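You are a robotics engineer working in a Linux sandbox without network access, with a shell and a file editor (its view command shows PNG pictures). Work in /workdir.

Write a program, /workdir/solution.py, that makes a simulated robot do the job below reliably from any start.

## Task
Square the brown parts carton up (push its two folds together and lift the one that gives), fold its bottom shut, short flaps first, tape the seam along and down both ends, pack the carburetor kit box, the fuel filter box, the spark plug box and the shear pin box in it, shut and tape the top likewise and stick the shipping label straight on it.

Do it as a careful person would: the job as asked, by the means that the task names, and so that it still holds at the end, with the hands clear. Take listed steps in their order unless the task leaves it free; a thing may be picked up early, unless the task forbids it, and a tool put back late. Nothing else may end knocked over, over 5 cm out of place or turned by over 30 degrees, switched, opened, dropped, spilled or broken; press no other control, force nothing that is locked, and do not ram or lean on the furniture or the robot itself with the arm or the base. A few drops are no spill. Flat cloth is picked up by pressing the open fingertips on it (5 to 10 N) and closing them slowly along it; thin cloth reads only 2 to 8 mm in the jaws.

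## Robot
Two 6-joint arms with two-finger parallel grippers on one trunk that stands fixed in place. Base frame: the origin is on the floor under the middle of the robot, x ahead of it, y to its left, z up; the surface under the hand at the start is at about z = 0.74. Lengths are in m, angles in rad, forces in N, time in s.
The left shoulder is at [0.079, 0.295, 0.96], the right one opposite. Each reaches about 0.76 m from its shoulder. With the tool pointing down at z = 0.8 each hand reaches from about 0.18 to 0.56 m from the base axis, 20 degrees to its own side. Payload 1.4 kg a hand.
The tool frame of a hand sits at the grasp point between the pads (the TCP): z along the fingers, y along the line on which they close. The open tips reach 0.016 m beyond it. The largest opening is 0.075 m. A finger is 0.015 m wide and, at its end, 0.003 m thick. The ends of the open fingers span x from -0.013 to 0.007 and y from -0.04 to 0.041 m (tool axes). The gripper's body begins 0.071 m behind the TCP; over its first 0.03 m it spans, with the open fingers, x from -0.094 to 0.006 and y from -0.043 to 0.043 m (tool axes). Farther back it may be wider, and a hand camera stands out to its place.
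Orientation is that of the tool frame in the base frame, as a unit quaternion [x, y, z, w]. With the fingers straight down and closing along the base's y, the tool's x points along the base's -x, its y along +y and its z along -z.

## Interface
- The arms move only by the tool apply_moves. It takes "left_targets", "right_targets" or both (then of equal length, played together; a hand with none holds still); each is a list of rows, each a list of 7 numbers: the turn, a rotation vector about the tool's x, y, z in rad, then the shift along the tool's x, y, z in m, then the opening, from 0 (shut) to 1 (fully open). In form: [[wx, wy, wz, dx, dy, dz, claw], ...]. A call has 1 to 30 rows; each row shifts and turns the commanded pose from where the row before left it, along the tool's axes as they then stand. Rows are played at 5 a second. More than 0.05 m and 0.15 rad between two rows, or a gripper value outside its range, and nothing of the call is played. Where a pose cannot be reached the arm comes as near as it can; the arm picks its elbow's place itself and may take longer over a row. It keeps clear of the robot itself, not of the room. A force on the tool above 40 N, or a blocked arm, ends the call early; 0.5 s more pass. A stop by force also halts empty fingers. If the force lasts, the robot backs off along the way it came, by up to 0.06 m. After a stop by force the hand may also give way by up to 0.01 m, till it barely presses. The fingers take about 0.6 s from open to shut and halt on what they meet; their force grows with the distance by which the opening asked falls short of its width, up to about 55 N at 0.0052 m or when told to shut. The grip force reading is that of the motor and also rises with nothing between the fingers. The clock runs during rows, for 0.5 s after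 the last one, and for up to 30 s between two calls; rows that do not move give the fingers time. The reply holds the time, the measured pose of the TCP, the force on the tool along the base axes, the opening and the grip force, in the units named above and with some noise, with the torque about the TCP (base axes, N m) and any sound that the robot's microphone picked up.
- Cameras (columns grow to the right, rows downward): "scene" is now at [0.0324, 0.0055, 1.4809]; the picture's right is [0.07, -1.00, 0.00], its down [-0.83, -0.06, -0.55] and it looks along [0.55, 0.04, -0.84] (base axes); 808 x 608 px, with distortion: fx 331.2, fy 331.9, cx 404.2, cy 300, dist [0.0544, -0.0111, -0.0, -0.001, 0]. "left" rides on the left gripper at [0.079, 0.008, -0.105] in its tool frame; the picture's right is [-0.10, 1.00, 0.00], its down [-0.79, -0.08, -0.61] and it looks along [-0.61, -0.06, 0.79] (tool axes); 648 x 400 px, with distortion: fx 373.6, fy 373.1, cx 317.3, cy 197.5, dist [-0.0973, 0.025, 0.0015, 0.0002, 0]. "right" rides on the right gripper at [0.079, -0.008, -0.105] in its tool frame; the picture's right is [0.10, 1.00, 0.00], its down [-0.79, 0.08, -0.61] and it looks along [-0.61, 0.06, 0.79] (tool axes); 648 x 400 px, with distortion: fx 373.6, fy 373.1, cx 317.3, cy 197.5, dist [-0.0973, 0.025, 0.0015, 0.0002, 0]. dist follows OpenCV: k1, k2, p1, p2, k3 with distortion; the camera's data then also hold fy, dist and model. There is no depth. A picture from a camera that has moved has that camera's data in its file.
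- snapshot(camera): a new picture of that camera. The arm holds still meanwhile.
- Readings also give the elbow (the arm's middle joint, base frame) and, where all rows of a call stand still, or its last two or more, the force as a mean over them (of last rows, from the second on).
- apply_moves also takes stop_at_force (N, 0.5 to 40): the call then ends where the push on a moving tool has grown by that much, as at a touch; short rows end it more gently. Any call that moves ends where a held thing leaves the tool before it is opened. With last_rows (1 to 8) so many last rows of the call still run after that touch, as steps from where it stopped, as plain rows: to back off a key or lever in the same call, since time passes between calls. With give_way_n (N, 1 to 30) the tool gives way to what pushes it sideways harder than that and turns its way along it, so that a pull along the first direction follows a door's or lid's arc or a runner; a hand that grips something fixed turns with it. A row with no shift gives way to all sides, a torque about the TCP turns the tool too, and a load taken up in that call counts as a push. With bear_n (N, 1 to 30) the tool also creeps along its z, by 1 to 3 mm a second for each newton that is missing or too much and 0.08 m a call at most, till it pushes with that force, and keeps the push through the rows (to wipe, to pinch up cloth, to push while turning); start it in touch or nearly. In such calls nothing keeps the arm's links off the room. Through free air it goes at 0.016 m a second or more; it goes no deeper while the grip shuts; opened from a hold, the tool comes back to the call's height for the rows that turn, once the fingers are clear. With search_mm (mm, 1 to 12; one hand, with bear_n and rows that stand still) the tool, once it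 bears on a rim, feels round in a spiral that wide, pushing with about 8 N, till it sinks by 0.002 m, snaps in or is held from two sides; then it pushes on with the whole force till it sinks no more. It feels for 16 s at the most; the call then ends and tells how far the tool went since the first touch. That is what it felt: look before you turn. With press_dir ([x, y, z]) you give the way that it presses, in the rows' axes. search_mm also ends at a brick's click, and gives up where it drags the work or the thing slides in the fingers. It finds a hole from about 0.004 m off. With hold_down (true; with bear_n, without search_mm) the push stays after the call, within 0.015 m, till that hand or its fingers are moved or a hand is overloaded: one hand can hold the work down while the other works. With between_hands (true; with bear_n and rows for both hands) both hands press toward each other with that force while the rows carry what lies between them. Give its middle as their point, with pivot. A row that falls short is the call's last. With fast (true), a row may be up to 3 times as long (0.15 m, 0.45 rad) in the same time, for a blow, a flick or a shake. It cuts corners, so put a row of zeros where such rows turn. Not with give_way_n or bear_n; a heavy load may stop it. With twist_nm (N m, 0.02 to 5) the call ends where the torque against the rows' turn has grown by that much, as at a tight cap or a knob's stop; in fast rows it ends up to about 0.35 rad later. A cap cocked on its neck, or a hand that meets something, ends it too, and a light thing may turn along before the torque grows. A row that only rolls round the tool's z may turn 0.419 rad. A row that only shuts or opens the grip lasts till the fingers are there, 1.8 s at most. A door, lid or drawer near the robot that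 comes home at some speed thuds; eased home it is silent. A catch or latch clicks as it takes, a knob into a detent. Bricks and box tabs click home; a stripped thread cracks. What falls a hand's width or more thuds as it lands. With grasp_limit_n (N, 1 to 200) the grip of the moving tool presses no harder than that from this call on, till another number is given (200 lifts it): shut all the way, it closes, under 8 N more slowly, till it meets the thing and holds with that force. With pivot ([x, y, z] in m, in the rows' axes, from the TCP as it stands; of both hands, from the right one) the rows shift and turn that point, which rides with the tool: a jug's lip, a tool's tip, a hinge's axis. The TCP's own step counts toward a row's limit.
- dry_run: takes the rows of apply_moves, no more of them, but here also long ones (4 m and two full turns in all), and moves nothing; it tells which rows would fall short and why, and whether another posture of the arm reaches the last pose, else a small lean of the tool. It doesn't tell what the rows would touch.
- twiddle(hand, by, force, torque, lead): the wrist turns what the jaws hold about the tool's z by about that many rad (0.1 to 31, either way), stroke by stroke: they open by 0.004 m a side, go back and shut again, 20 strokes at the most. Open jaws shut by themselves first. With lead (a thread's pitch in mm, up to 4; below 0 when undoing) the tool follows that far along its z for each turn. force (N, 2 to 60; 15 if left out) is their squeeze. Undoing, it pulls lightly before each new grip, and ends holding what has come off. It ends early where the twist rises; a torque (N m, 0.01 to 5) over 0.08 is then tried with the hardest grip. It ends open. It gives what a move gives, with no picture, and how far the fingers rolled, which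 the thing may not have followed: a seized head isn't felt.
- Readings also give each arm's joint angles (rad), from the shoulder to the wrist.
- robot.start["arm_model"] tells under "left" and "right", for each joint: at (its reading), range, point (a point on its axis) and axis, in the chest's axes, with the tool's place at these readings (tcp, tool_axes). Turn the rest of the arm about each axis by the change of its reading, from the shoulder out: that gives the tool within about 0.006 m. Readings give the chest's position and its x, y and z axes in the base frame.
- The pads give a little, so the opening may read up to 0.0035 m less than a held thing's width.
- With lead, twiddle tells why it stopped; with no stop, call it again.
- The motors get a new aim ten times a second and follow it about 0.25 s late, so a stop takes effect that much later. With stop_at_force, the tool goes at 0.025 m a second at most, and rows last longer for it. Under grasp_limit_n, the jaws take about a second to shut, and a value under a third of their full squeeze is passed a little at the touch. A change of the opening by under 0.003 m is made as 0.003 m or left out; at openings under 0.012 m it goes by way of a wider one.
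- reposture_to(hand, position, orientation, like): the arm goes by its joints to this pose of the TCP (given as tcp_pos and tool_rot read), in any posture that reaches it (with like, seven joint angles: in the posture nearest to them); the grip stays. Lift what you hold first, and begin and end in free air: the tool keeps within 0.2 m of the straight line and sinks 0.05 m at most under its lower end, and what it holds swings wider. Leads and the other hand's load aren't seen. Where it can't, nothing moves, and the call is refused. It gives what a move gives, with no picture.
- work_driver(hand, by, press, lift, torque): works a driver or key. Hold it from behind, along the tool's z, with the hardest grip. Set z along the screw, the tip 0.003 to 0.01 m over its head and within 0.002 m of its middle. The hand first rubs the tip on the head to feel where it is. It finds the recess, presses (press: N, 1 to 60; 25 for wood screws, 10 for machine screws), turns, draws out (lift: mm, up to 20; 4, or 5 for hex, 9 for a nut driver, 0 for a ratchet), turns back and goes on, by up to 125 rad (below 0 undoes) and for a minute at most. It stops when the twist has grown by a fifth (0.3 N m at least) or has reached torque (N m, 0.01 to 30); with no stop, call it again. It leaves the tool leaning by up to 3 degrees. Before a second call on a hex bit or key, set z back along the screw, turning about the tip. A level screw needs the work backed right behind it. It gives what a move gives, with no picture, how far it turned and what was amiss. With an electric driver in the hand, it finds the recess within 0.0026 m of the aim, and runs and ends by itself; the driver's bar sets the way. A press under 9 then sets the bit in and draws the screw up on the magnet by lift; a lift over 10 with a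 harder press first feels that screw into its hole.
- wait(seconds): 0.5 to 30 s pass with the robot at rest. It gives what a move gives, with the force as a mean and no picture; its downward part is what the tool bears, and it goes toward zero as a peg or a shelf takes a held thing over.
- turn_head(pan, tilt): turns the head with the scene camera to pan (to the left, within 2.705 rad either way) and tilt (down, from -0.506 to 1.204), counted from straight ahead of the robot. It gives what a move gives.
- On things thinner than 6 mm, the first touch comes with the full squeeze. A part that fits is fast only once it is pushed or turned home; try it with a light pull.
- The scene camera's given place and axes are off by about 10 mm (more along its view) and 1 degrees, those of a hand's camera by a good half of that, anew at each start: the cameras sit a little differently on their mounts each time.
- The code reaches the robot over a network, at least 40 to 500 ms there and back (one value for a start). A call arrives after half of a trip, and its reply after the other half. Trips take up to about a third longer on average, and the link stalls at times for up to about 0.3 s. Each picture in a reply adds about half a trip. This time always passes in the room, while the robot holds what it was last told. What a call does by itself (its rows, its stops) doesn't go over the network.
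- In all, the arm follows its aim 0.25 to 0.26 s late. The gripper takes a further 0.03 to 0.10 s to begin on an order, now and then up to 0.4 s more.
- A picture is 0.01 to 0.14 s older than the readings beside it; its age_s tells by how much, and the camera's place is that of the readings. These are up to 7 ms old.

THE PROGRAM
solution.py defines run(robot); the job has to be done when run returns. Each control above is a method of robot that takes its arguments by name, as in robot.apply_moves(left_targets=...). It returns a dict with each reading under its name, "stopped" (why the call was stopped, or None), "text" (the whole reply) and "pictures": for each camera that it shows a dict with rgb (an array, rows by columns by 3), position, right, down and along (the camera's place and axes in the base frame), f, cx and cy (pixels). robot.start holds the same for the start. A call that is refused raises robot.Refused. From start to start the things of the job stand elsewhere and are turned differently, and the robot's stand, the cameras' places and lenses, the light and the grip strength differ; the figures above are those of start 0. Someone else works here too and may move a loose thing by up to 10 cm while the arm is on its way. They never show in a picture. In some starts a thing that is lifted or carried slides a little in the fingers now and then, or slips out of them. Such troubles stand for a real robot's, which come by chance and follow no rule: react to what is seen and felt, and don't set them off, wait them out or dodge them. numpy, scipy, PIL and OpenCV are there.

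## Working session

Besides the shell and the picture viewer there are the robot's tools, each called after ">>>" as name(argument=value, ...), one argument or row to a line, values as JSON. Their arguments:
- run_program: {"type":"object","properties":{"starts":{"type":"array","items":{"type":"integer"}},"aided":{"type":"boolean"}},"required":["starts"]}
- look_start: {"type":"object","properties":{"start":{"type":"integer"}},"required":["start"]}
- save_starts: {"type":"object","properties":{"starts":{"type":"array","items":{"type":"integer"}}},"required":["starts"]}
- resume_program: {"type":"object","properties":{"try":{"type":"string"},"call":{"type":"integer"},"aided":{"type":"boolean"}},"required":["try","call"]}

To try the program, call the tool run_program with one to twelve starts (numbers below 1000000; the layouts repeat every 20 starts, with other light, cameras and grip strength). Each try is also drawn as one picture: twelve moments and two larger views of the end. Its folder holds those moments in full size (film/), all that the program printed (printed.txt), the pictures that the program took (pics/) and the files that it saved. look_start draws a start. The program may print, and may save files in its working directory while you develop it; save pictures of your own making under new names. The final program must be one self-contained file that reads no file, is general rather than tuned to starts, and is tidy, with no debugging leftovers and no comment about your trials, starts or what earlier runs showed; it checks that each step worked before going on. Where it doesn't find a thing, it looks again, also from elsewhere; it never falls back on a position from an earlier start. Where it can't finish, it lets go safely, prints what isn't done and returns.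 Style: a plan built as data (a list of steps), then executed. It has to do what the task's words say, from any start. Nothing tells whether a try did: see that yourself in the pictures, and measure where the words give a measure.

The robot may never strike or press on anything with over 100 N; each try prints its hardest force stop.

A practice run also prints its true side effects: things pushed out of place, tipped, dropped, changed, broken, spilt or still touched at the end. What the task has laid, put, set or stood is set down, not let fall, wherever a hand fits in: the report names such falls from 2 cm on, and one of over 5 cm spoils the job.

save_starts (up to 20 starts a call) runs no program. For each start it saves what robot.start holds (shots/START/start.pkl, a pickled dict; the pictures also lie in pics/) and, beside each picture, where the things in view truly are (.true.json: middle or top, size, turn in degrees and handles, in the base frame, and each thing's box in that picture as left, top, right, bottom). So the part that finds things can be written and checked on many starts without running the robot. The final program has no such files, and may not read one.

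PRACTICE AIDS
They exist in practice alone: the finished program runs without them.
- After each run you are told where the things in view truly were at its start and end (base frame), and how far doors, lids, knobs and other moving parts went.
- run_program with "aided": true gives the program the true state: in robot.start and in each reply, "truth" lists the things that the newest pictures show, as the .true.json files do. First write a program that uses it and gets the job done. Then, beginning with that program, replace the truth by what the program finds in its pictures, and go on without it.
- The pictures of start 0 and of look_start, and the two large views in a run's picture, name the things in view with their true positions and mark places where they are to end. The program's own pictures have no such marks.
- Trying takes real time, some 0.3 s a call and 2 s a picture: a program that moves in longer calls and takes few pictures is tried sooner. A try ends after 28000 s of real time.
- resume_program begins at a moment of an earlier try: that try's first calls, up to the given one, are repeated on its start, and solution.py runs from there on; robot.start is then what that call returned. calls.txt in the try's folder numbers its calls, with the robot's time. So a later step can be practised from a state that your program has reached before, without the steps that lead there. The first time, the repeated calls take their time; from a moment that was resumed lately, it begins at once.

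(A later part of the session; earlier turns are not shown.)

View /workdir/pics/a.png

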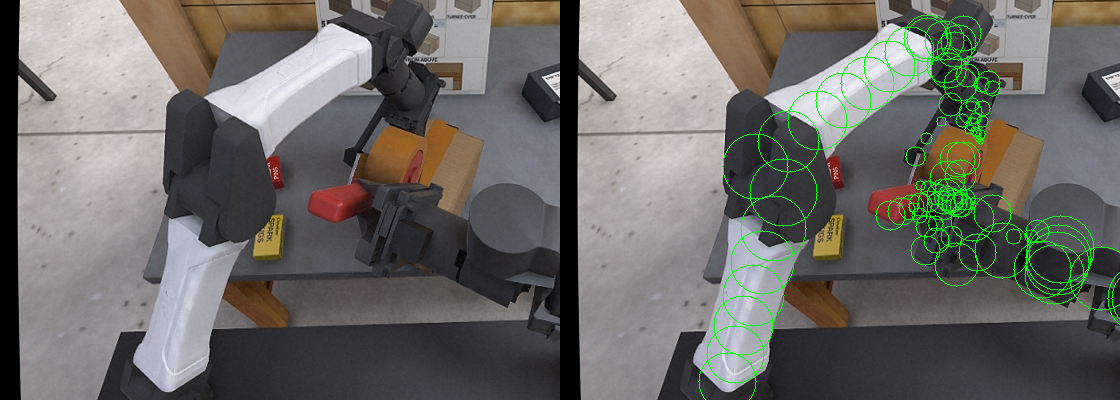

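```bash
cd /workdir && ls && wc -l src/*.py && cat dev/stub.py && cat solution.py && ls runs | tail -8
```

```text
__pycache__
build
dev
pics
runs
shots
solution.py
src
start0
   152 src/10_geometry.py
   204 src/20_arm.py
   180 src/30_camera.py
   182 src/40_body.py
   444 src/50_things.py
   133 src/60_job.py
   237 src/62_square.py
   180 src/64_flaps.py
   270 src/66_tape.py
    88 src/68_turn.py
   204 src/70_pack.py
   140 src/72_label.py
   104 src/90_plan.py
  2518 total
import sys; sys.path.insert(0,'/workdir/dev'); import harness
def run(robot): harness.run(robot)
import sys; sys.path.insert(0,'/workdir/dev'); import harness
def run(robot): harness.run(robot,stop=11,strict=True)
085_start3
085_start6
085_start7
086_start16
086_start3
086_start7
087_start7
088_start7
```

```bash
cd /workdir && cat src/66_tape.py
```

```text
# ---------------------------------------------------------------------------------------------
# The tape gun
# ---------------------------------------------------------------------------------------------

@dataclass
class GunGrip:
    """A grip on the gun's handle: the fingertips' place and the hand's axes, in the gun's axes."""
    tip: np.ndarray
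    turn: np.ndarray

    def own(self, point):
        """A point of the gun in the tool frame."""
        return (point - self.tip) @ self.turn + TIP

    def goal(self, roller, axes, grip=0, **more):
        return Goal(roller, axes @ self.turn, grip, at=self.own(Gun.ROLLER), **more)

    def lying(self, gun, rise=0., grip=0, **more):
        return self.goal(gun.point(Gun.ROLLER + Z * rise), spin(Z, gun.bearing), grip, **more)

    def load(self):
        balls = np.r_[ball_row(-.05 * X, .05 * X, .016, 5), ball_row(vec(.18, -.02, 0), Gun.ROLLER, .024, 3),
                      [[*(Gun.ROLL + .03 * level(angle)), .028] for angle in range(0, 360, 60)]]
        return Load(np.c_[self.own(balls[:, :3]), balls[:, 3]], Gun.WEIGHT, self.own(Gun.BALANCE))


# The gun can be reached as it lies only with the first grip, and can tape only with the second.
TURNING_GRIP = GunGrip(vec(0, 0, -.022), tool(0, 0))
TAPING_GRIP = GunGrip(vec(.05, 0, -.022), tool(0, 8, 180))


def grip_gun(job, hold):
    """Take the gun by its handle and lift it off the table."""
    body, gun = job.body, job.gun
    right = body.right
    job.find(gun)
    job.travel(right, hold.lying(gun, .07, .8))
    job.confirm(gun)
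    body.go(right, hold.lying(gun, .03, .8))
    body.go(right, hold.lying(gun, 0, .8), step=.012)
    body.set_grip(right, 0, grasp_limit_n=200)
    if not .015 < right.opening < .027:
        raise Trouble('the handle of the tape gun is not between the fingers')
    right.load, right.put_back = hold.load(), partial(lay_gun, job, hold, replace(gun))
    job.gun_home = job.gun_home or replace(gun)
    body.go(right, hold.lying(gun, .01), hold.lying(gun, .045), step=.015)
    note('gun', DEV.gun_error(right, hold))  #DEV


def lay_gun(job, hold, spot):
    """Lay the gun down at a spot and take the hand away."""
    body, right = job.body, job.body.right
    body.travel(right, hold.lying(spot, .05), job.blocks(job.gun))
    body.go(right, hold.lying(spot, .01), hold.lying(spot, -.002, bearing_load=False), step=.008)
    here = right.here()
    body.release(right, .8)
    job.gun.place, job.gun.bearing = spot.place, spot.bearing
    body.go(right, here.shifted(Z * .02), right.ease(here.shifted(Z * .09)))
    job.park(right)


def turning_spot(job):
    """A free spot near its own where the gun, turned crosswise, can be taken with either grip."""
    home, right = job.gun_home, job.body.right
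    blocks = job.blocks(job.gun) + [upright(job.poses['working'][0], 0, .3, .36, .01)]
    spots = []
    for ahead in np.arange(-.14, .03, .02):
        for aside in np.arange(-.16, .05, .02):
            for bearing in home.bearing + np.arange(-150, -70, 10):
                roll = home.point(Gun.ROLL + vec(ahead, aside, 0))
                spots.append(Gun(roll - spin(Z, bearing) @ Gun.ROLL, bearing))

    def merit(spot):
        room = min(job.table.inset(np.array([spot.place, spot.middle])) - .02,
                   *(spot.block().floor_gap(block) for block in blocks))
        if room < 0:
            return room - 1
        reach = min(right.comfort(hold.lying(spot, rise, .8), blocks)
                    for hold in (TURNING_GRIP, TAPING_GRIP) for rise in (0, .07))
        return min(reach, 10 * room, .3) - .3 * size(spot.middle - home.middle)

    return max(spots, key=merit)


def turn_gun(job):
    grip_gun(job, TURNING_GRIP)
    job.gun_spot = job.gun_spot or turning_spot(job)
    lay_gun(job, TURNING_GRIP, job.gun_spot)


def return_gun(job):
    grip_gun(job, TURNING_GRIP)
    lay_gun(job, TURNING_GRIP, job.gun_home)
    job.find(job.gun)
    if size(job.gun.block().middle - job.gun_home.block().middle) > .025 or abs(
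            job.gun.bearing - job.gun_home.bearing) > 15:
        raise Trouble('the tape gun is not back in its place')


class Taping:
    """One run of the gun's roller: up the far end, along the seam and down the near end.

    The roller's place is counted along, across and up from the middle of the carton's upper face.
    `lean` is how far the handle leans toward the robot. Tape is heard to rip off the roll wherever
    it takes, and to snap where it is cut.
    """
    END, RADIUS = Carton.LENGTH / 2 + Carton.BOARD, .013
    WALL, START, FINISH = END + RADIUS, -.049, -.053

    def __init__(self, job):
        self.job, self.body, self.carton = job, job.body, job.carton
        self.bias = vec(0, -.007, -.011)    # what the roller's place reads too much; the gun settles in the grip
        self.trim = NOTHING                 # added to the commands, to make up for the joints' friction
        self.hold = None                    # the left hand's goal
        self.rips = self.snaps = 0

    def roller(self):
        offset = self.body.right.point(TAPING_GRIP.own(Gun.ROLLER)) - self.carton.point(0, 0, 0)
        return offset @ spin(Z, self.carton.bearing) - self.bias

    def touching(self, axis, value):
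        """The roller touches the carton, so along this axis its place is known."""
        self.bias = self.bias + axis * (self.roller() @ axis - value)

    def goal(self, along, up, lean, ahead=0., down=0.):
        carton = self.carton
        return TAPING_GRIP.goal(carton.point(*(self.bias + self.trim + (along, 0, up))),
                                spin(Z, carton.bearing) @ spin(Y, -lean) @ np.c_[-Z, X, -Y],
                                push=carton.along * ahead - Z * down)

    def roll(self, along, up, lean, ahead=0., down=0., step=.008):
        """Move the roller while it pushes; the left hand pushes back."""
        free = vec(0, 1, down == 0)
        self.trim = self.trim * free
        goals = {self.body.right: [self.goal(along, up, lean, ahead, down)]}
        if self.hold:
            goals[self.body.left] = [replace(self.hold, push=self.hold.push - self.carton.along * ahead * .7)]
        self.body.heard = ''
        self.body.move(goals, step=step)
        self.trim = (self.trim + (vec(0, 0, up) - self.roller()) * free * (0, .7, .5)).clip(-.02, .02)
        self.rips += self.body.heard.count('rip')
        self.snaps += self.body.heard.count('snap')
        note('roller', self.roller(), DEV.true_roller(self), self.trim[1:])  #DEV

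    def straddle(self):
        """The open left hand presses both long flaps shut, near the end that is taped last.

        Its fingers then close in toward the seam, where they have more leverage.
        """
        body, carton = self.body, self.carton
        press = Goal(carton.point(-.07, 0, 0), tool(carton.bearing, 38), 1)
        gaping = Z * .06 * cos(min(90, *carton.flaps[2:]))
        self.job.travel(body.left, press.shifted(Z * .09))
        body.go(body.left, press.shifted(gaping), press.shifted(.4 * gaping, push=-8 * Z),
                press.shifted(.2 * gaping, push=-11 * Z), step=.012)
        for grip in np.linspace(.9, .45, 6):
            centring = (300 * at_height(press.place - body.left.point(), 0)).clip(-2.5, 2.5)
            body.go(body.left, *[replace(press, grip=grip, push=centring - 12 * Z)] * 2, step=.012)
        self.hold = replace(press, grip=grip, push=-12 * Z)
        note('straddle', (body.left.point() - press.place) @ spin(Z, carton.bearing))  #DEV

    def start(self):
        """Bring the roller against the far end, and press till the tape takes there."""
        self.body.travel(self.body.right, self.goal(self.WALL + .035, .05, 5), self.job.blocks(self.job.gun))
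        self.roll(self.WALL + .03, self.START + .008, 2, step=.02)
        for along in np.arange(self.WALL + .005, self.WALL - .07, -.012):
            self.roll(along, self.START, 2)
            if self.roller()[0] - along > .016:
                break
        else:
            raise Trouble('the roller does not meet the far end of the carton')
        for force, rise in zip((7, 7, 7.5, 8, 8.5), np.linspace(.004, .012, 5)):
            self.touching(X, self.WALL)
            self.roll(self.WALL, self.START + rise, 2, -force)
            if self.rips:
                return force
        raise Trouble('the tape does not take on the far end')

    def far_end(self, force):
        self.touching(X, self.WALL)
        up = self.roller()[2]
        while self.roller()[0] > self.WALL - .02:
            up += .01 if up < -.02 else .005
            if up > .045:
                raise Trouble('the roller does not get over the far edge of the carton')
            push = np.interp(self.roller()[2], (-.013, -.005), (force, 3))
            self.roll(self.WALL, up, np.interp(up, (-.03, .03), (2, 10)), -push)
        if self.rips < 2:
            raise Trouble('the tape does not run up the far end')
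        self.roll(min(self.roller()[0], .095), self.RADIUS, 12, 0, 7)
        if abs(self.roller()[2] - self.RADIUS) > .018:
            raise Trouble('the roller is not on top of the carton')
        self.touching(Z, self.RADIUS)
        note('bias', self.bias)  #DEV

    def seam(self):
        body, carton = self.body, self.carton
        for along in (.07, .045, .02):
            if along < self.roller()[0]:
                self.roll(along, self.RADIUS, 13, -1, 7)
        here, self.hold = body.left.here(), None
        body.go(body.left, here, *[here.shifted(spin(Z, carton.bearing) @ step) for step in (
            vec(-.02, 0, .015), vec(-.05, 0, .03), vec(-.06, .05, .05), vec(-.03, .18, .06))], step=.015)
        for along, lean in ((-.01, 14), (-.04, 18), (-.065, 28), (-.085, 40)):
            self.roll(along, self.RADIUS, lean, -1, 7)

    def near_edge(self):
        """The left hand braces the carton while the roller drops over its near edge."""
        body, carton = self.body, self.carton
        brace = Goal(carton.point(.045, .022, 0), tool(carton.bearing - 42, 29, -30), 0)
        body.go(body.left, body.left.ease(brace.shifted(carton.across * .08 + Z * .07)), brace.shifted(Z * .025))
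        self.hold = replace(brace, push=-9 * Z)
        body.go(body.left, brace, self.hold, step=.012)
        body.look()  #DEV
        self.roll(-.095, self.RADIUS, 48, 0, 6)
        self.touching(Z, self.RADIUS)
        along = self.roller()[0]
        while self.roller()[2] > self.RADIUS - .006 and along > -.17:
            along -= .005
            self.roll(along, self.RADIUS, 48, 0, np.interp(along, (-.118, -.106), (3.5, 6)))
        for _ in range(4):
            self.roll(min(-self.WALL, self.roller()[0]), -.018, 48)
            if self.roller()[2] < -.013:
                return
        raise Trouble('the roller does not get down over the near edge of the carton')

    def near_end(self):
        """Roll down the near end, and bring the blade in to cut the tape."""
        body, rips = self.body, self.rips
        self.roll(-self.WALL, -.018, 48, 3)
        for up in (-.018, -.03, -.042, self.FINISH):
            self.roll(-self.WALL, up, 48, 7)
        torn, depth = self.snaps, self.roller()[2]
        for lean in (40, 32, 24):
            if self.snaps == torn:
                self.roll(-self.WALL, self.FINISH, lean, 5)
        self.roll(-self.WALL - .03, -.045, 30)
        here, self.hold = body.left.here(), None
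        body.go(body.left, here, body.left.ease(here.shifted(self.carton.across * .06 + Z * .06)), step=.02)
        self.job.park(body.left)
        self.roll(-self.WALL - .035, .06, 22, step=.02)
        if torn or self.rips < rips + 2 or depth > -.035:
            raise Trouble('the tape does not run in one piece down the near end')


def take_gun(job):
    keep_in_place(job)
    grip_gun(job, TAPING_GRIP)


def tape(job):
    run = Taping(job)
    run.straddle()
    job.body.look()  #DEV
    run.far_end(run.start())
    job.body.look()  #DEV
    run.seam()
    job.body.look()  #DEV
    run.near_edge()
    run.near_end()
    job.body.look()  #DEV


def put_gun(job):
    lay_gun(job, TAPING_GRIP, job.gun_spot)
    carton = job.see_carton([90] * 4)
    if not carton.shows_tape(job.view, np.linspace(-.085, .085, 10), carton.point(0, 0, -.003)[2]).all():
        raise Trouble('the tape does not run all along the seam')
```

```bash
cd /workdir && cat src/10_geometry.py src/20_arm.py src/40_body.py
```

```text
"""Square a flat carton, shut and tape its bottom, pack four boxes, shut and tape its top, label it.

The job is the list PLAN at the end of this file. Lengths are in m, forces in N and angles in
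degrees, except for joint angles, which are in rad. All places are in the robot's base frame.
"""
import math
import re
from collections import Counter
from dataclasses import astuple, dataclass, field, replace
from functools import partial

import cv2
import numpy as np
from scipy.linalg import block_diag
from scipy.ndimage import binary_dilation, binary_erosion, binary_fill_holes
from scipy.optimize import minimize
from scipy.spatial.transform import Rotation


class Trouble(Exception):
    """A step did not go as it should."""


# ---------------------------------------------------------------------------------------------
# Geometry
# ---------------------------------------------------------------------------------------------

X, Y, Z = np.eye(3)
NOTHING = np.zeros(3)
TABLE = .74


def vec(*values):
    return np.array(values, float)


def size(v):
    return float(np.linalg.norm(v))


def unit(v):
    return v / size(v)


def sin(angle):
    return math.sin(math.radians(angle))


def cos(angle):
    return math.cos(math.radians(angle))


def atan(y, x):
    return math.degrees(math.atan2(y, x))


def heading(v):
    return atan(v[1], v[0])


def level(angle):
    """The level direction with this heading."""
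    return vec(cos(angle), sin(angle), 0)


def nearest(angle, target, period=360):
    """The angle that is equivalent to this one and nearest to the target."""
    return (angle - target + period / 2) % period - period / 2 + target


def at_height(point, z):
    return vec(point[0], point[1], z)


def from_rotvec(w):
    return cv2.Rodrigues(np.asarray(w, float))[0]


def to_rotvec(matrix):
    return Rotation.from_matrix(matrix).as_rotvec()


def spin(axis, angle):
    return from_rotvec(axis * math.radians(angle))


def blend(first, second, share):
    """The orientation part way from the first to the second."""
    return first @ from_rotvec(to_rotvec(first.T @ second) * share)


def frame(z, x):
    """Axes with this z, and with x as near to the given one as it can be."""
    z = unit(z)
    x = unit(x - z * (x @ z))
    return np.c_[x, np.cross(z, x), z]


def tool(bearing, tilt, roll=0):
    """A hand that leans from straight down toward a bearing; at roll 0 its camera is behind."""
    return spin(Z, bearing) @ spin(Y, -tilt) @ frame(-Z, -X) @ spin(Z, roll)


def tool_along(value, table):
    """The hand for a value between those of a table {value: (bearing, tilt, roll)}."""
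    return tool(*[np.interp(value, list(table), column) for column in zip(*table.values())])


@dataclass
class Block:
    """A cuboid."""
    middle: np.ndarray
    axes: np.ndarray
    half: np.ndarray

    def corners(self):
        signs = np.array([(i, j, k) for i in (-1, 1) for j in (-1, 1) for k in (-1, 1)])
        return self.middle + (signs * self.half) @ self.axes.T

    def grown(self, margin):
        return replace(self, half=self.half + margin)

    def gap(self, balls):
        """The least distance to balls, which are rows of x, y, z and radius."""
        beyond = np.abs((balls[:, :3] - self.middle) @ self.axes) - self.half
        outside = np.linalg.norm(np.maximum(beyond, 0), axis=1)
        return float((outside + np.minimum(beyond.max(1), 0) - balls[:, 3]).min())

    def inset(self, points):
        """How far points lie within the outline of an upright block, as seen from above."""
        return float((self.half - np.abs((points - self.middle) @ self.axes))[..., :2].min())

    def floor_gap(self, other):
        """The distance between the outlines of two upright blocks, as seen from above."""
        a, b = self.corners(), other.corners()
        sides = np.c_[self.axes[:, :2], other.axes[:, :2]]
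        a, b = a @ sides, b @ sides
        return float(np.maximum(a.min(0) - b.max(0), b.min(0) - a.max(0)).max())


def upright(place, bearing, length, width, height, foot=TABLE):
    return Block(at_height(place, foot + height / 2), spin(Z, bearing), vec(length, width, height) / 2)


def ball_row(start, end, radius, count):
    return np.c_[np.linspace(start, end, count), np.full(count, radius)]


def ball_gap(a, b):
    return float((np.linalg.norm(a[:, None, :3] - b[None, :, :3], axis=2) - a[:, None, 3] - b[:, 3]).min())


# ---------------------------------------------------------------------------------------------
# The arms
# ---------------------------------------------------------------------------------------------

LOW = vec(-2.583, -1.536, .3, -1.536, .035, -2.059)
HIGH = vec(3.019, 2.059, 3.054, 1.536, 3.107, 2.059)
STIFFNESS = vec(80, 80, 80, 10, 10, 10)      # N m / rad, of the motors
FLEX = vec(.001, .0012, .0003, .013, .009, .013)   # rad / N m, behind the motors
MOST_YIELD = .088       # a hand that stays much farther behind its command counts as blocked
FLANGE = np.array([[0., 0, 1], [0, 1, 0], [-1, 0, 0]])
WIDEST = .075
TIP = vec(0, 0, .016)
FINGER_BALLS = 14
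BASE_PLATE = Block(vec(0, 0, .835), np.eye(3), vec(.16, .44, .015))


def chain(side, q):
    """The TCP, the tool's axes, and a point on and the axis of each joint (side 1 is left)."""
    axes = (-side * Z, Y, Y, Y, side * Z, -side * X)
    zeros = (0, 0, math.pi / 2, 0, math.pi / 2, 0)
    links = ((.02, 0, 0), (0, 0, .264), (.245, 0, .06), (.074, 0, 0), (0, 0, 0), (.1663, 0, -.044))
    point, turn, points, hinges = vec(.06, side * .3, .96), np.eye(3), [], []
    for angle, axis, zero, link in zip(q, axes, zeros, links):
        points.append(point)
        hinges.append(turn @ axis)
        turn = turn @ from_rotvec(axis * (angle - zero))
        point = point + turn @ link
    return point, turn @ FLANGE, np.array(points), np.array(hinges)


def solve_joints(side, point, turn):
    """The joints for a pose, regardless of their ranges. Beyond its reach the arm is stretched."""
    wrist = point - turn @ vec(.044, 0, .1663) - vec(.06, side * .3, .96)
    swing = math.atan2(wrist[1], wrist[0])
    hand = from_rotvec(-swing * Z) @ turn @ FLANGE.T
    sway, pitch = math.asin(np.clip(hand[1, 0], -1, 1)), math.atan2(-hand[2, 0], hand[0, 0])
    rest = from_rotvec(-sway * Z) @ from_rotvec(-pitch * Y) @ hand
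    out = math.hypot(wrist[0], wrist[1]) - .02 - .074 * math.cos(pitch)
    up = wrist[2] + .074 * math.sin(pitch)
    upper, fore = .264, math.hypot(.245, .06)
    span = (out ** 2 + up ** 2 - upper ** 2 - fore ** 2) / (2 * upper * fore)
    bend = math.acos(np.clip(span, -1, 1))
    shoulder = math.atan2(out, up) - math.atan2(fore * math.sin(bend), upper + fore * math.cos(bend))
    elbow = bend + math.atan2(.06, .245)
    nod = nearest(pitch - shoulder - elbow + math.pi / 2, 0, 2 * math.pi)
    return vec(-side * swing, shoulder, elbow - max(0, span - 1), nod, math.pi / 2 + side * sway,
               -side * math.atan2(rest[2, 1], rest[1, 1]))


def leeway(q):
    """How far the joints are from the ends of their ranges."""
    return float(min((q - LOW).min(), (HIGH - q).min()))


def weight_torque(side, q):
    """What the arm's own weight exerts on each joint."""
    point, turn, joints, hinges = chain(side, q)
    masses = ((1., (joints[1] + joints[2]) / 2), (.9, (joints[2] + joints[3]) / 2),
              (.4, (joints[3] + joints[4]) / 2), (.35, joints[4]), (.55, point - turn @ vec(.04, 0, .09)))
    torque = np.zeros(6)
    for n, (mass, middle) in enumerate(masses, 2):
        torque[:n] += (np.cross(middle - joints[:n], -9.81 * mass * Z) * hinges[:n]).sum(1)
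    return torque


def hand_balls(opening):
    """Balls that fill a hand, in the tool frame; those of the fingers come first."""
    finger = ((0, .003, .009, .007), (-.008, .005, -.006, .011), (-.004, .007, -.026, .011),
              (-.026, .008, -.026, .014), (-.008, .011, -.05, .015), (-.04, .011, -.048, .016),
              (-.076, .012, -.055, .017))
    balls = [(x, s * (opening / 2 + y), z, r) for x, y, z, r in finger for s in (-1, 1)]
    balls += [(x, y, -.086, .024) for x in (-.072, -.016) for y in (-.022, .022)]
    balls += [(-.044, 0, -.115, .032), (-.044, 0, -.155, .032), (.02, 0, -.108, .011),
              (.055, 0, -.12, .011), (.088, 0, -.12, .019)]
    return np.array(balls)


def arm_balls(side, q, opening, load=None):
    """Balls that fill an arm and its load. The last seven are the upper arm."""
    point, turn, joints, hinges = chain(side, q)
    hand = np.r_[hand_balls(opening), load.balls] if load else hand_balls(opening)
    motor = side * hinges[4]
    crook = joints[2] - np.cross(hinges[2], unit(joints[3] - joints[2])) * .055
    return np.r_[np.c_[point + hand[:, :3] @ turn.T, hand[:, 3]],
                 ball_row(joints[4], joints[4] + motor * .055, .032, 3),
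                 ball_row(joints[3], joints[4] + motor * .04, .032, 3),
                 ball_row(joints[3], crook, .036, 8), ball_row(joints[2], joints[1], .042, 7)]


def body_gap(balls):
    """How much nearer an arm may come to the robot's base plate, the arms' feet and the head's mast."""
    lower = balls[:-7]
    feet = np.c_[lower[:, 0] - .06, np.abs(lower[:, 1]) - .3, np.maximum(lower[:, 2] - .96, 0)]
    return min(BASE_PLATE.gap(lower) - .011, (np.linalg.norm(feet, axis=1) - lower[:, 3]).min() - .068,
               (np.hypot(balls[:, 0] + .04, balls[:, 1]) - balls[:, 3]).min() - .036)


@dataclass
class Load:
    """What a hand holds, in the tool frame: balls that fill it, its weight and where that acts."""
    balls: np.ndarray
    weight: float = 0.
    balance: np.ndarray = field(default_factory=TIP.copy)


@dataclass
class Goal:
    """The tool's point `at` is to rest at `place` and exert `push` there, bearing its load or not."""
    place: np.ndarray
    turn: np.ndarray
    grip: float = None
    push: np.ndarray = field(default_factory=NOTHING.copy)
    at: np.ndarray = field(default_factory=TIP.copy)
    bearing_load: bool = True

    def joints(self, side):
        return solve_joints(side, self.place - self.turn @ self.at, self.turn)

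    def shifted(self, step, **changes):
        return replace(self, place=self.place + step, **changes)


class Arm:
    """One arm: its readings, its commanded pose, and how both differ from where it truly is."""

    def __init__(self, name, side):
        self.name, self.side = name, side
        self.offset, self.flex = np.zeros(6), FLEX.copy()
        self.reading = self.opening = self.aim = None
        self.grip = 1.
        self.aim_known = True
        self.load = None
        self.put_back = None   # a function that sets down what the hand holds

    def read(self, reply):
        self.reading = np.delete(reply[self.name + '_joint angles'], 2)
        self.opening = reply[self.name + '_opening']

    def relax(self, reply):
        """Take the measured pose as the commanded one, as the robot does at a stop."""
        self.aim = (np.array(reply[self.name + '_tcp_pos']),
                    Rotation.from_quat(reply[self.name + '_tool_rot']).as_matrix())

    def aim_joints(self):
        return solve_joints(self.side, *self.aim)

    def torque(self):
        return STIFFNESS * (self.aim_joints() - self.reading)

    def joints(self):
        return self.reading + self.offset + self.flex * (weight_torque(self.side, self.reading) - self.torque())

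    def turn(self):
        return chain(self.side, self.joints())[1]

    def point(self, at=TIP):
        point, turn = chain(self.side, self.joints())[:2]
        return point + turn @ at

    def here(self, at=TIP, **changes):
        return Goal(self.point(at), self.turn(), at=at, **changes)

    def balls(self, q=None):
        return arm_balls(self.side, self.joints() if q is None else q, self.opening, self.load)

    def comfort(self, goal, blocks=()):
        """The least of the joints' leeway at a goal and ten times the arm's clearance there."""
        q, opening = goal.joints(self.side), WIDEST * (self.grip if goal.grip is None else goal.grip)
        balls, asked = arm_balls(self.side, q, opening), self.asked(q, goal)
        above = (balls[FINGER_BALLS:, 2] - balls[FINGER_BALLS:, 3]).min() - TABLE
        beside = body_gap(arm_balls(self.side, asked, opening)) + .012
        return min(leeway(q), leeway(asked) + .1, 10 * min(above, beside, *(block.gap(balls) for block in blocks)))

    def ease(self, goal, wanted=.2):
        """The goal, with the hand leaned outward as far as it takes to give the joints some leeway."""
        if leeway(goal.joints(self.side)) >= wanted:
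            return goal
        outward = tool(heading(goal.place - vec(.06, self.side * .3, 0)), 70)[:, 2]
        axis = unit(np.cross(goal.turn[:, 2], outward))
        leaned = [replace(goal, turn=spin(axis, angle) @ goal.turn) for angle in range(0, 42, 2)]
        return max(leaned, key=lambda each: min(wanted, leeway(each.joints(self.side))))

    def asked(self, q, goal=None):
        """The joints to ask for, so that the soft arm rests at q with its load and exerts a goal's force."""
        point, turn, joints, hinges = chain(self.side, q)
        torque = np.cross(hinges, goal.place - joints) @ goal.push if goal else np.zeros(6)
        if self.load and (not goal or goal.bearing_load):
            torque += np.cross(hinges, point + turn @ self.load.balance - joints) @ Z * self.load.weight
        if torque.any():
            torque = torque / max(1, size(chain(self.side, q + torque / STIFFNESS)[0] - point) / MOST_YIELD)
        return q - self.offset - self.flex * (weight_torque(self.side, q) - torque) + torque / STIFFNESS

    def command(self, goal):
        """The joints to ask for a goal, within what the robot allows."""
        q = self.ease(goal, .04).joints(self.side)
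        if leeway(q) < -.15:
            raise Trouble(f'the {self.name} hand cannot reach there')
        q = self.asked(q, goal)
        if goal.push.any() and size(goal.place - self.point(goal.at)) < .025:
            lead = size(chain(self.side, q)[0] - chain(self.side, self.reading)[0])
            q = self.reading + (q - self.reading) / max(1, lead / (MOST_YIELD + .004))
        return np.clip(q, LOW + .005, HIGH - .005)


# ---------------------------------------------------------------------------------------------
# Moving and looking
# ---------------------------------------------------------------------------------------------

class Body:
    """The robot, commanded in true places."""

    def __init__(self, robot):
        self.robot = robot
        self.left, self.right = self.arms = Arm('left', 1), Arm('right', -1)
        self.errors = {side: Calibration.USUAL[part] for side, part in Calibration.PART.items()}
        self.heard = ''
        for arm in self.arms:
            arm.read(robot.start)
            arm.relax(robot.start)

    def call(self, name, **arguments):
        try:
            reply = getattr(self.robot, name)(**arguments)
        except self.robot.Refused as refusal:
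            raise Trouble(f'the robot refused a move ({refusal})') from refusal
        if 'left_tcp_pos' in reply:
            for arm in self.arms:
                arm.read(reply)
        self.heard += ''.join(line for line in reply['text'].splitlines() if 'heard' in line)
        return reply

    def other(self, arm):
        return self.right if arm is self.left else self.left

    def wait(self, seconds):
        self.call('wait', seconds=seconds)

    def calibrate(self, errors):
        self.errors = errors
        for arm in self.arms:
            arm.offset, arm.flex = errors[arm.side][6:12], errors[arm.side][12:18]

    def look(self, arm=None):
        """A picture from the head, or from a hand."""
        camera = arm.name if arm else 'scene'
        view = View(self.call('snapshot', camera=camera)['pictures'][camera], arm)
        view.place, view.axes = view.pose(self.errors[view.side])
        view.robot = np.concatenate([each.balls()[:FINGER_BALLS if each is arm else None] for each in self.arms])
        return view

    def play(self, tracks, **options):
        """Send {arm: [(TCP, axes, grip), ...]} as rows."""
        count = max(map(len, tracks.values()))
        tracks = {arm: [(*arm.aim, arm.grip), *track, *track[-1:] * (count - len(track))] for arm, track in tracks.items()}
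        for start in range(0, count, 30):
            parts = {arm: track[start:start + 31] for arm, track in tracks.items()}
            reply = self.call('apply_moves', **options, **{arm.name + '_targets': as_rows(part) for arm, part in parts.items()})
            shortfalls = re.findall(r'(left|right) hand out of reach.*row (\d+).*short by ([\d.]+) m', reply['text'])
            for arm, part in parts.items():
                row = min((int(row) for _, row, _ in shortfalls), default=len(part) - 1)
                (old_point, old_turn, _), (point, turn, arm.grip) = part[row - 1:row + 1]
                short = sum(float(short) for name, _, short in shortfalls if name == arm.name)
                share = max(0, 1 - short / max(1e-6, size(point - old_point)))
                arm.aim = old_point + (point - old_point) * share, blend(old_turn, turn, share)
                if reply['stopped']:
                    arm.relax(reply)
                if reply['stopped'] or shortfalls:
                    arm.aim_known = False
            if reply['stopped']:
                raise Trouble(f'a move ended early ({reply["stopped"]})')
            if shortfalls and any(size(track[-1][0] - arm.aim[0]) > .015 for arm, track in tracks.items()):
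                raise Trouble(f'the {shortfalls[0][0]} hand falls short of its goal')
            if shortfalls:
                break

    def reset_aim(self, arm):
        """In free air, give a hand its commanded pose anew, as it is only roughly known after a stop."""
        if not arm.aim_known:
            self.call('reposture_to', hand=arm.name, position=arm.aim[0].tolist(),
                      orientation=Rotation.from_matrix(arm.aim[1]).as_quat().tolist(),
                      like=np.insert(arm.aim_joints(), 2, 0).tolist())
            arm.aim_known = True

    def move(self, goals, step=.03, swing=.12, **options):
        """Take the hands along straight lines through {arm: [goal, ...]}, in step with each other."""
        tracks = {arm: [(*arm.aim, arm.grip)] for arm in goals}
        for k in range(max(map(len, goals.values()))):
            ends, rows = {}, 1
            for arm, track in tracks.items():
                goal = goals[arm][min(k, len(goals[arm]) - 1)]
                point, turn = chain(arm.side, arm.command(goal))[:2]
                ends[arm] = point, turn, track[-1][2] if goal.grip is None else goal.grip
                rows = max(rows, math.ceil(size(point - track[-1][0]) / step),
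                           math.ceil(size(to_rotvec(track[-1][1].T @ turn)) / swing))
            for arm, (point, turn, grip) in ends.items():
                old_point, old_turn, _ = tracks[arm][-1]
                tracks[arm] += [(old_point + (point - old_point) * share, blend(old_turn, turn, share), grip)
                                for share in np.arange(1, rows + 1) / rows]
        self.play({arm: track[1:] for arm, track in tracks.items()}, **options)

    def go(self, arm, *goals, **options):
        self.move({arm: list(goals)}, **options)

    def set_grip(self, arm, grip, **options):
        self.play({arm: [(*arm.aim, grip)] * 3}, **options)

    def release(self, arm, grip):
        arm.load = arm.put_back = None
        self.set_grip(arm, grip)

    def travel(self, arm, goal, blocks=(), step=.04):
        """Take a hand through free air to a goal, by its joints and clear of everything."""
        end = arm.command(arm.ease(goal))
        grip = arm.grip if goal.grip is None else goal.grip
        route = find_route(arm, arm.aim_joints(), end, self.other(arm).balls(), blocks)
        track = []
        for a, b in zip(route, route[1:]):
            for rows in range(1, 200):
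                poses = [chain(arm.side, q)[:2] for q in np.linspace(a, b, rows + 1)]
                if all(size(p[0] - q[0]) < step and np.trace(p[1].T @ q[1]) > 1 + 2 * math.cos(3.5 * step)
                       for p, q in zip(poses, poses[1:])):
                    break
            track += [(*pose, grip) for pose in poses[1:]]
        self.play({arm: track})

    def creep(self, arm, *goals):
        """Go from goal to goal and make up for the joints' friction; returns what that adds."""
        trim = NOTHING
        for goal in goals:
            self.go(arm, goal.shifted(trim), step=.01)
            miss = goal.place - arm.point(goal.at)
            trim = (trim + .5 * miss).clip(-.012, .012)
            note('miss', miss)  #DEV
        return trim


def as_rows(track):
    return [[*map(float, to_rotvec(old_turn.T @ turn)), *map(float, (point - old_point) @ old_turn), float(grip)]
            for (old_point, old_turn, _), (point, turn, grip) in zip(track, track[1:])]


def clearance(balls, other, blocks):
    """How far an arm is from the table, the robot, the other arm and the blocks."""
    return min((balls[:, 2] - balls[:, 3]).min() - TABLE, body_gap(balls) + .015, ball_gap(balls, other) - .015,
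               *(block.gap(balls) for block in blocks), 1)


def find_route(arm, start, end, other, blocks):
    """Joints to ask for, from start to end, so that the arm keeps clear, or as clear as at the two ends."""
    def room(q):
        return clearance(arm.balls(2 * q - arm.asked(q)), other, blocks)

    ends = [(q, room(q)) for q in (start, end)]

    def shortfall(route):
        worst = 0
        for a, b in zip(route, route[1:]):
            for q in np.linspace(a, b, 3 + int(np.abs(b - a).max() / .08))[1:]:
                needed = min(.03, *(gap + .08 * max(0, np.abs(q - near).max() - .1) - .003 for near, gap in ends))
                worst = max(worst, needed - room(q))
                if worst > best[0]:
                    return worst
        return worst

    def lifted(q, rise):
        point, turn = chain(arm.side, q)[:2]
        return np.clip(solve_joints(arm.side, point + Z * rise, turn), LOW + .03, HIGH - .03)

    routes = [[start, end]]
    for rise in (.05, .1, .16, .23):
        routes += [[start, lifted((start + end) / 2, rise), end], [start, lifted(start, rise), end],
                   [start, lifted(end, rise), end], [start, lifted(start, rise), lifted(end, rise), end]]
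    chance = np.random.default_rng(0)
    for _ in range(60):
        via = np.clip(lifted((start + end) / 2, .12) + chance.normal(0, .35, 6), LOW + .1, HIGH - .1)
        routes.append([start, lifted(start, .07), via, lifted(end, .07), end])
    best = (.02, None)
    for route in routes:
        best = min(best, (shortfall(route), route), key=lambda pair: pair[0])
        if best[0] <= 0:
            break
    if best[1] is None:
        raise Trouble(f'the {arm.name} hand finds no free way')
    return best[1]
```

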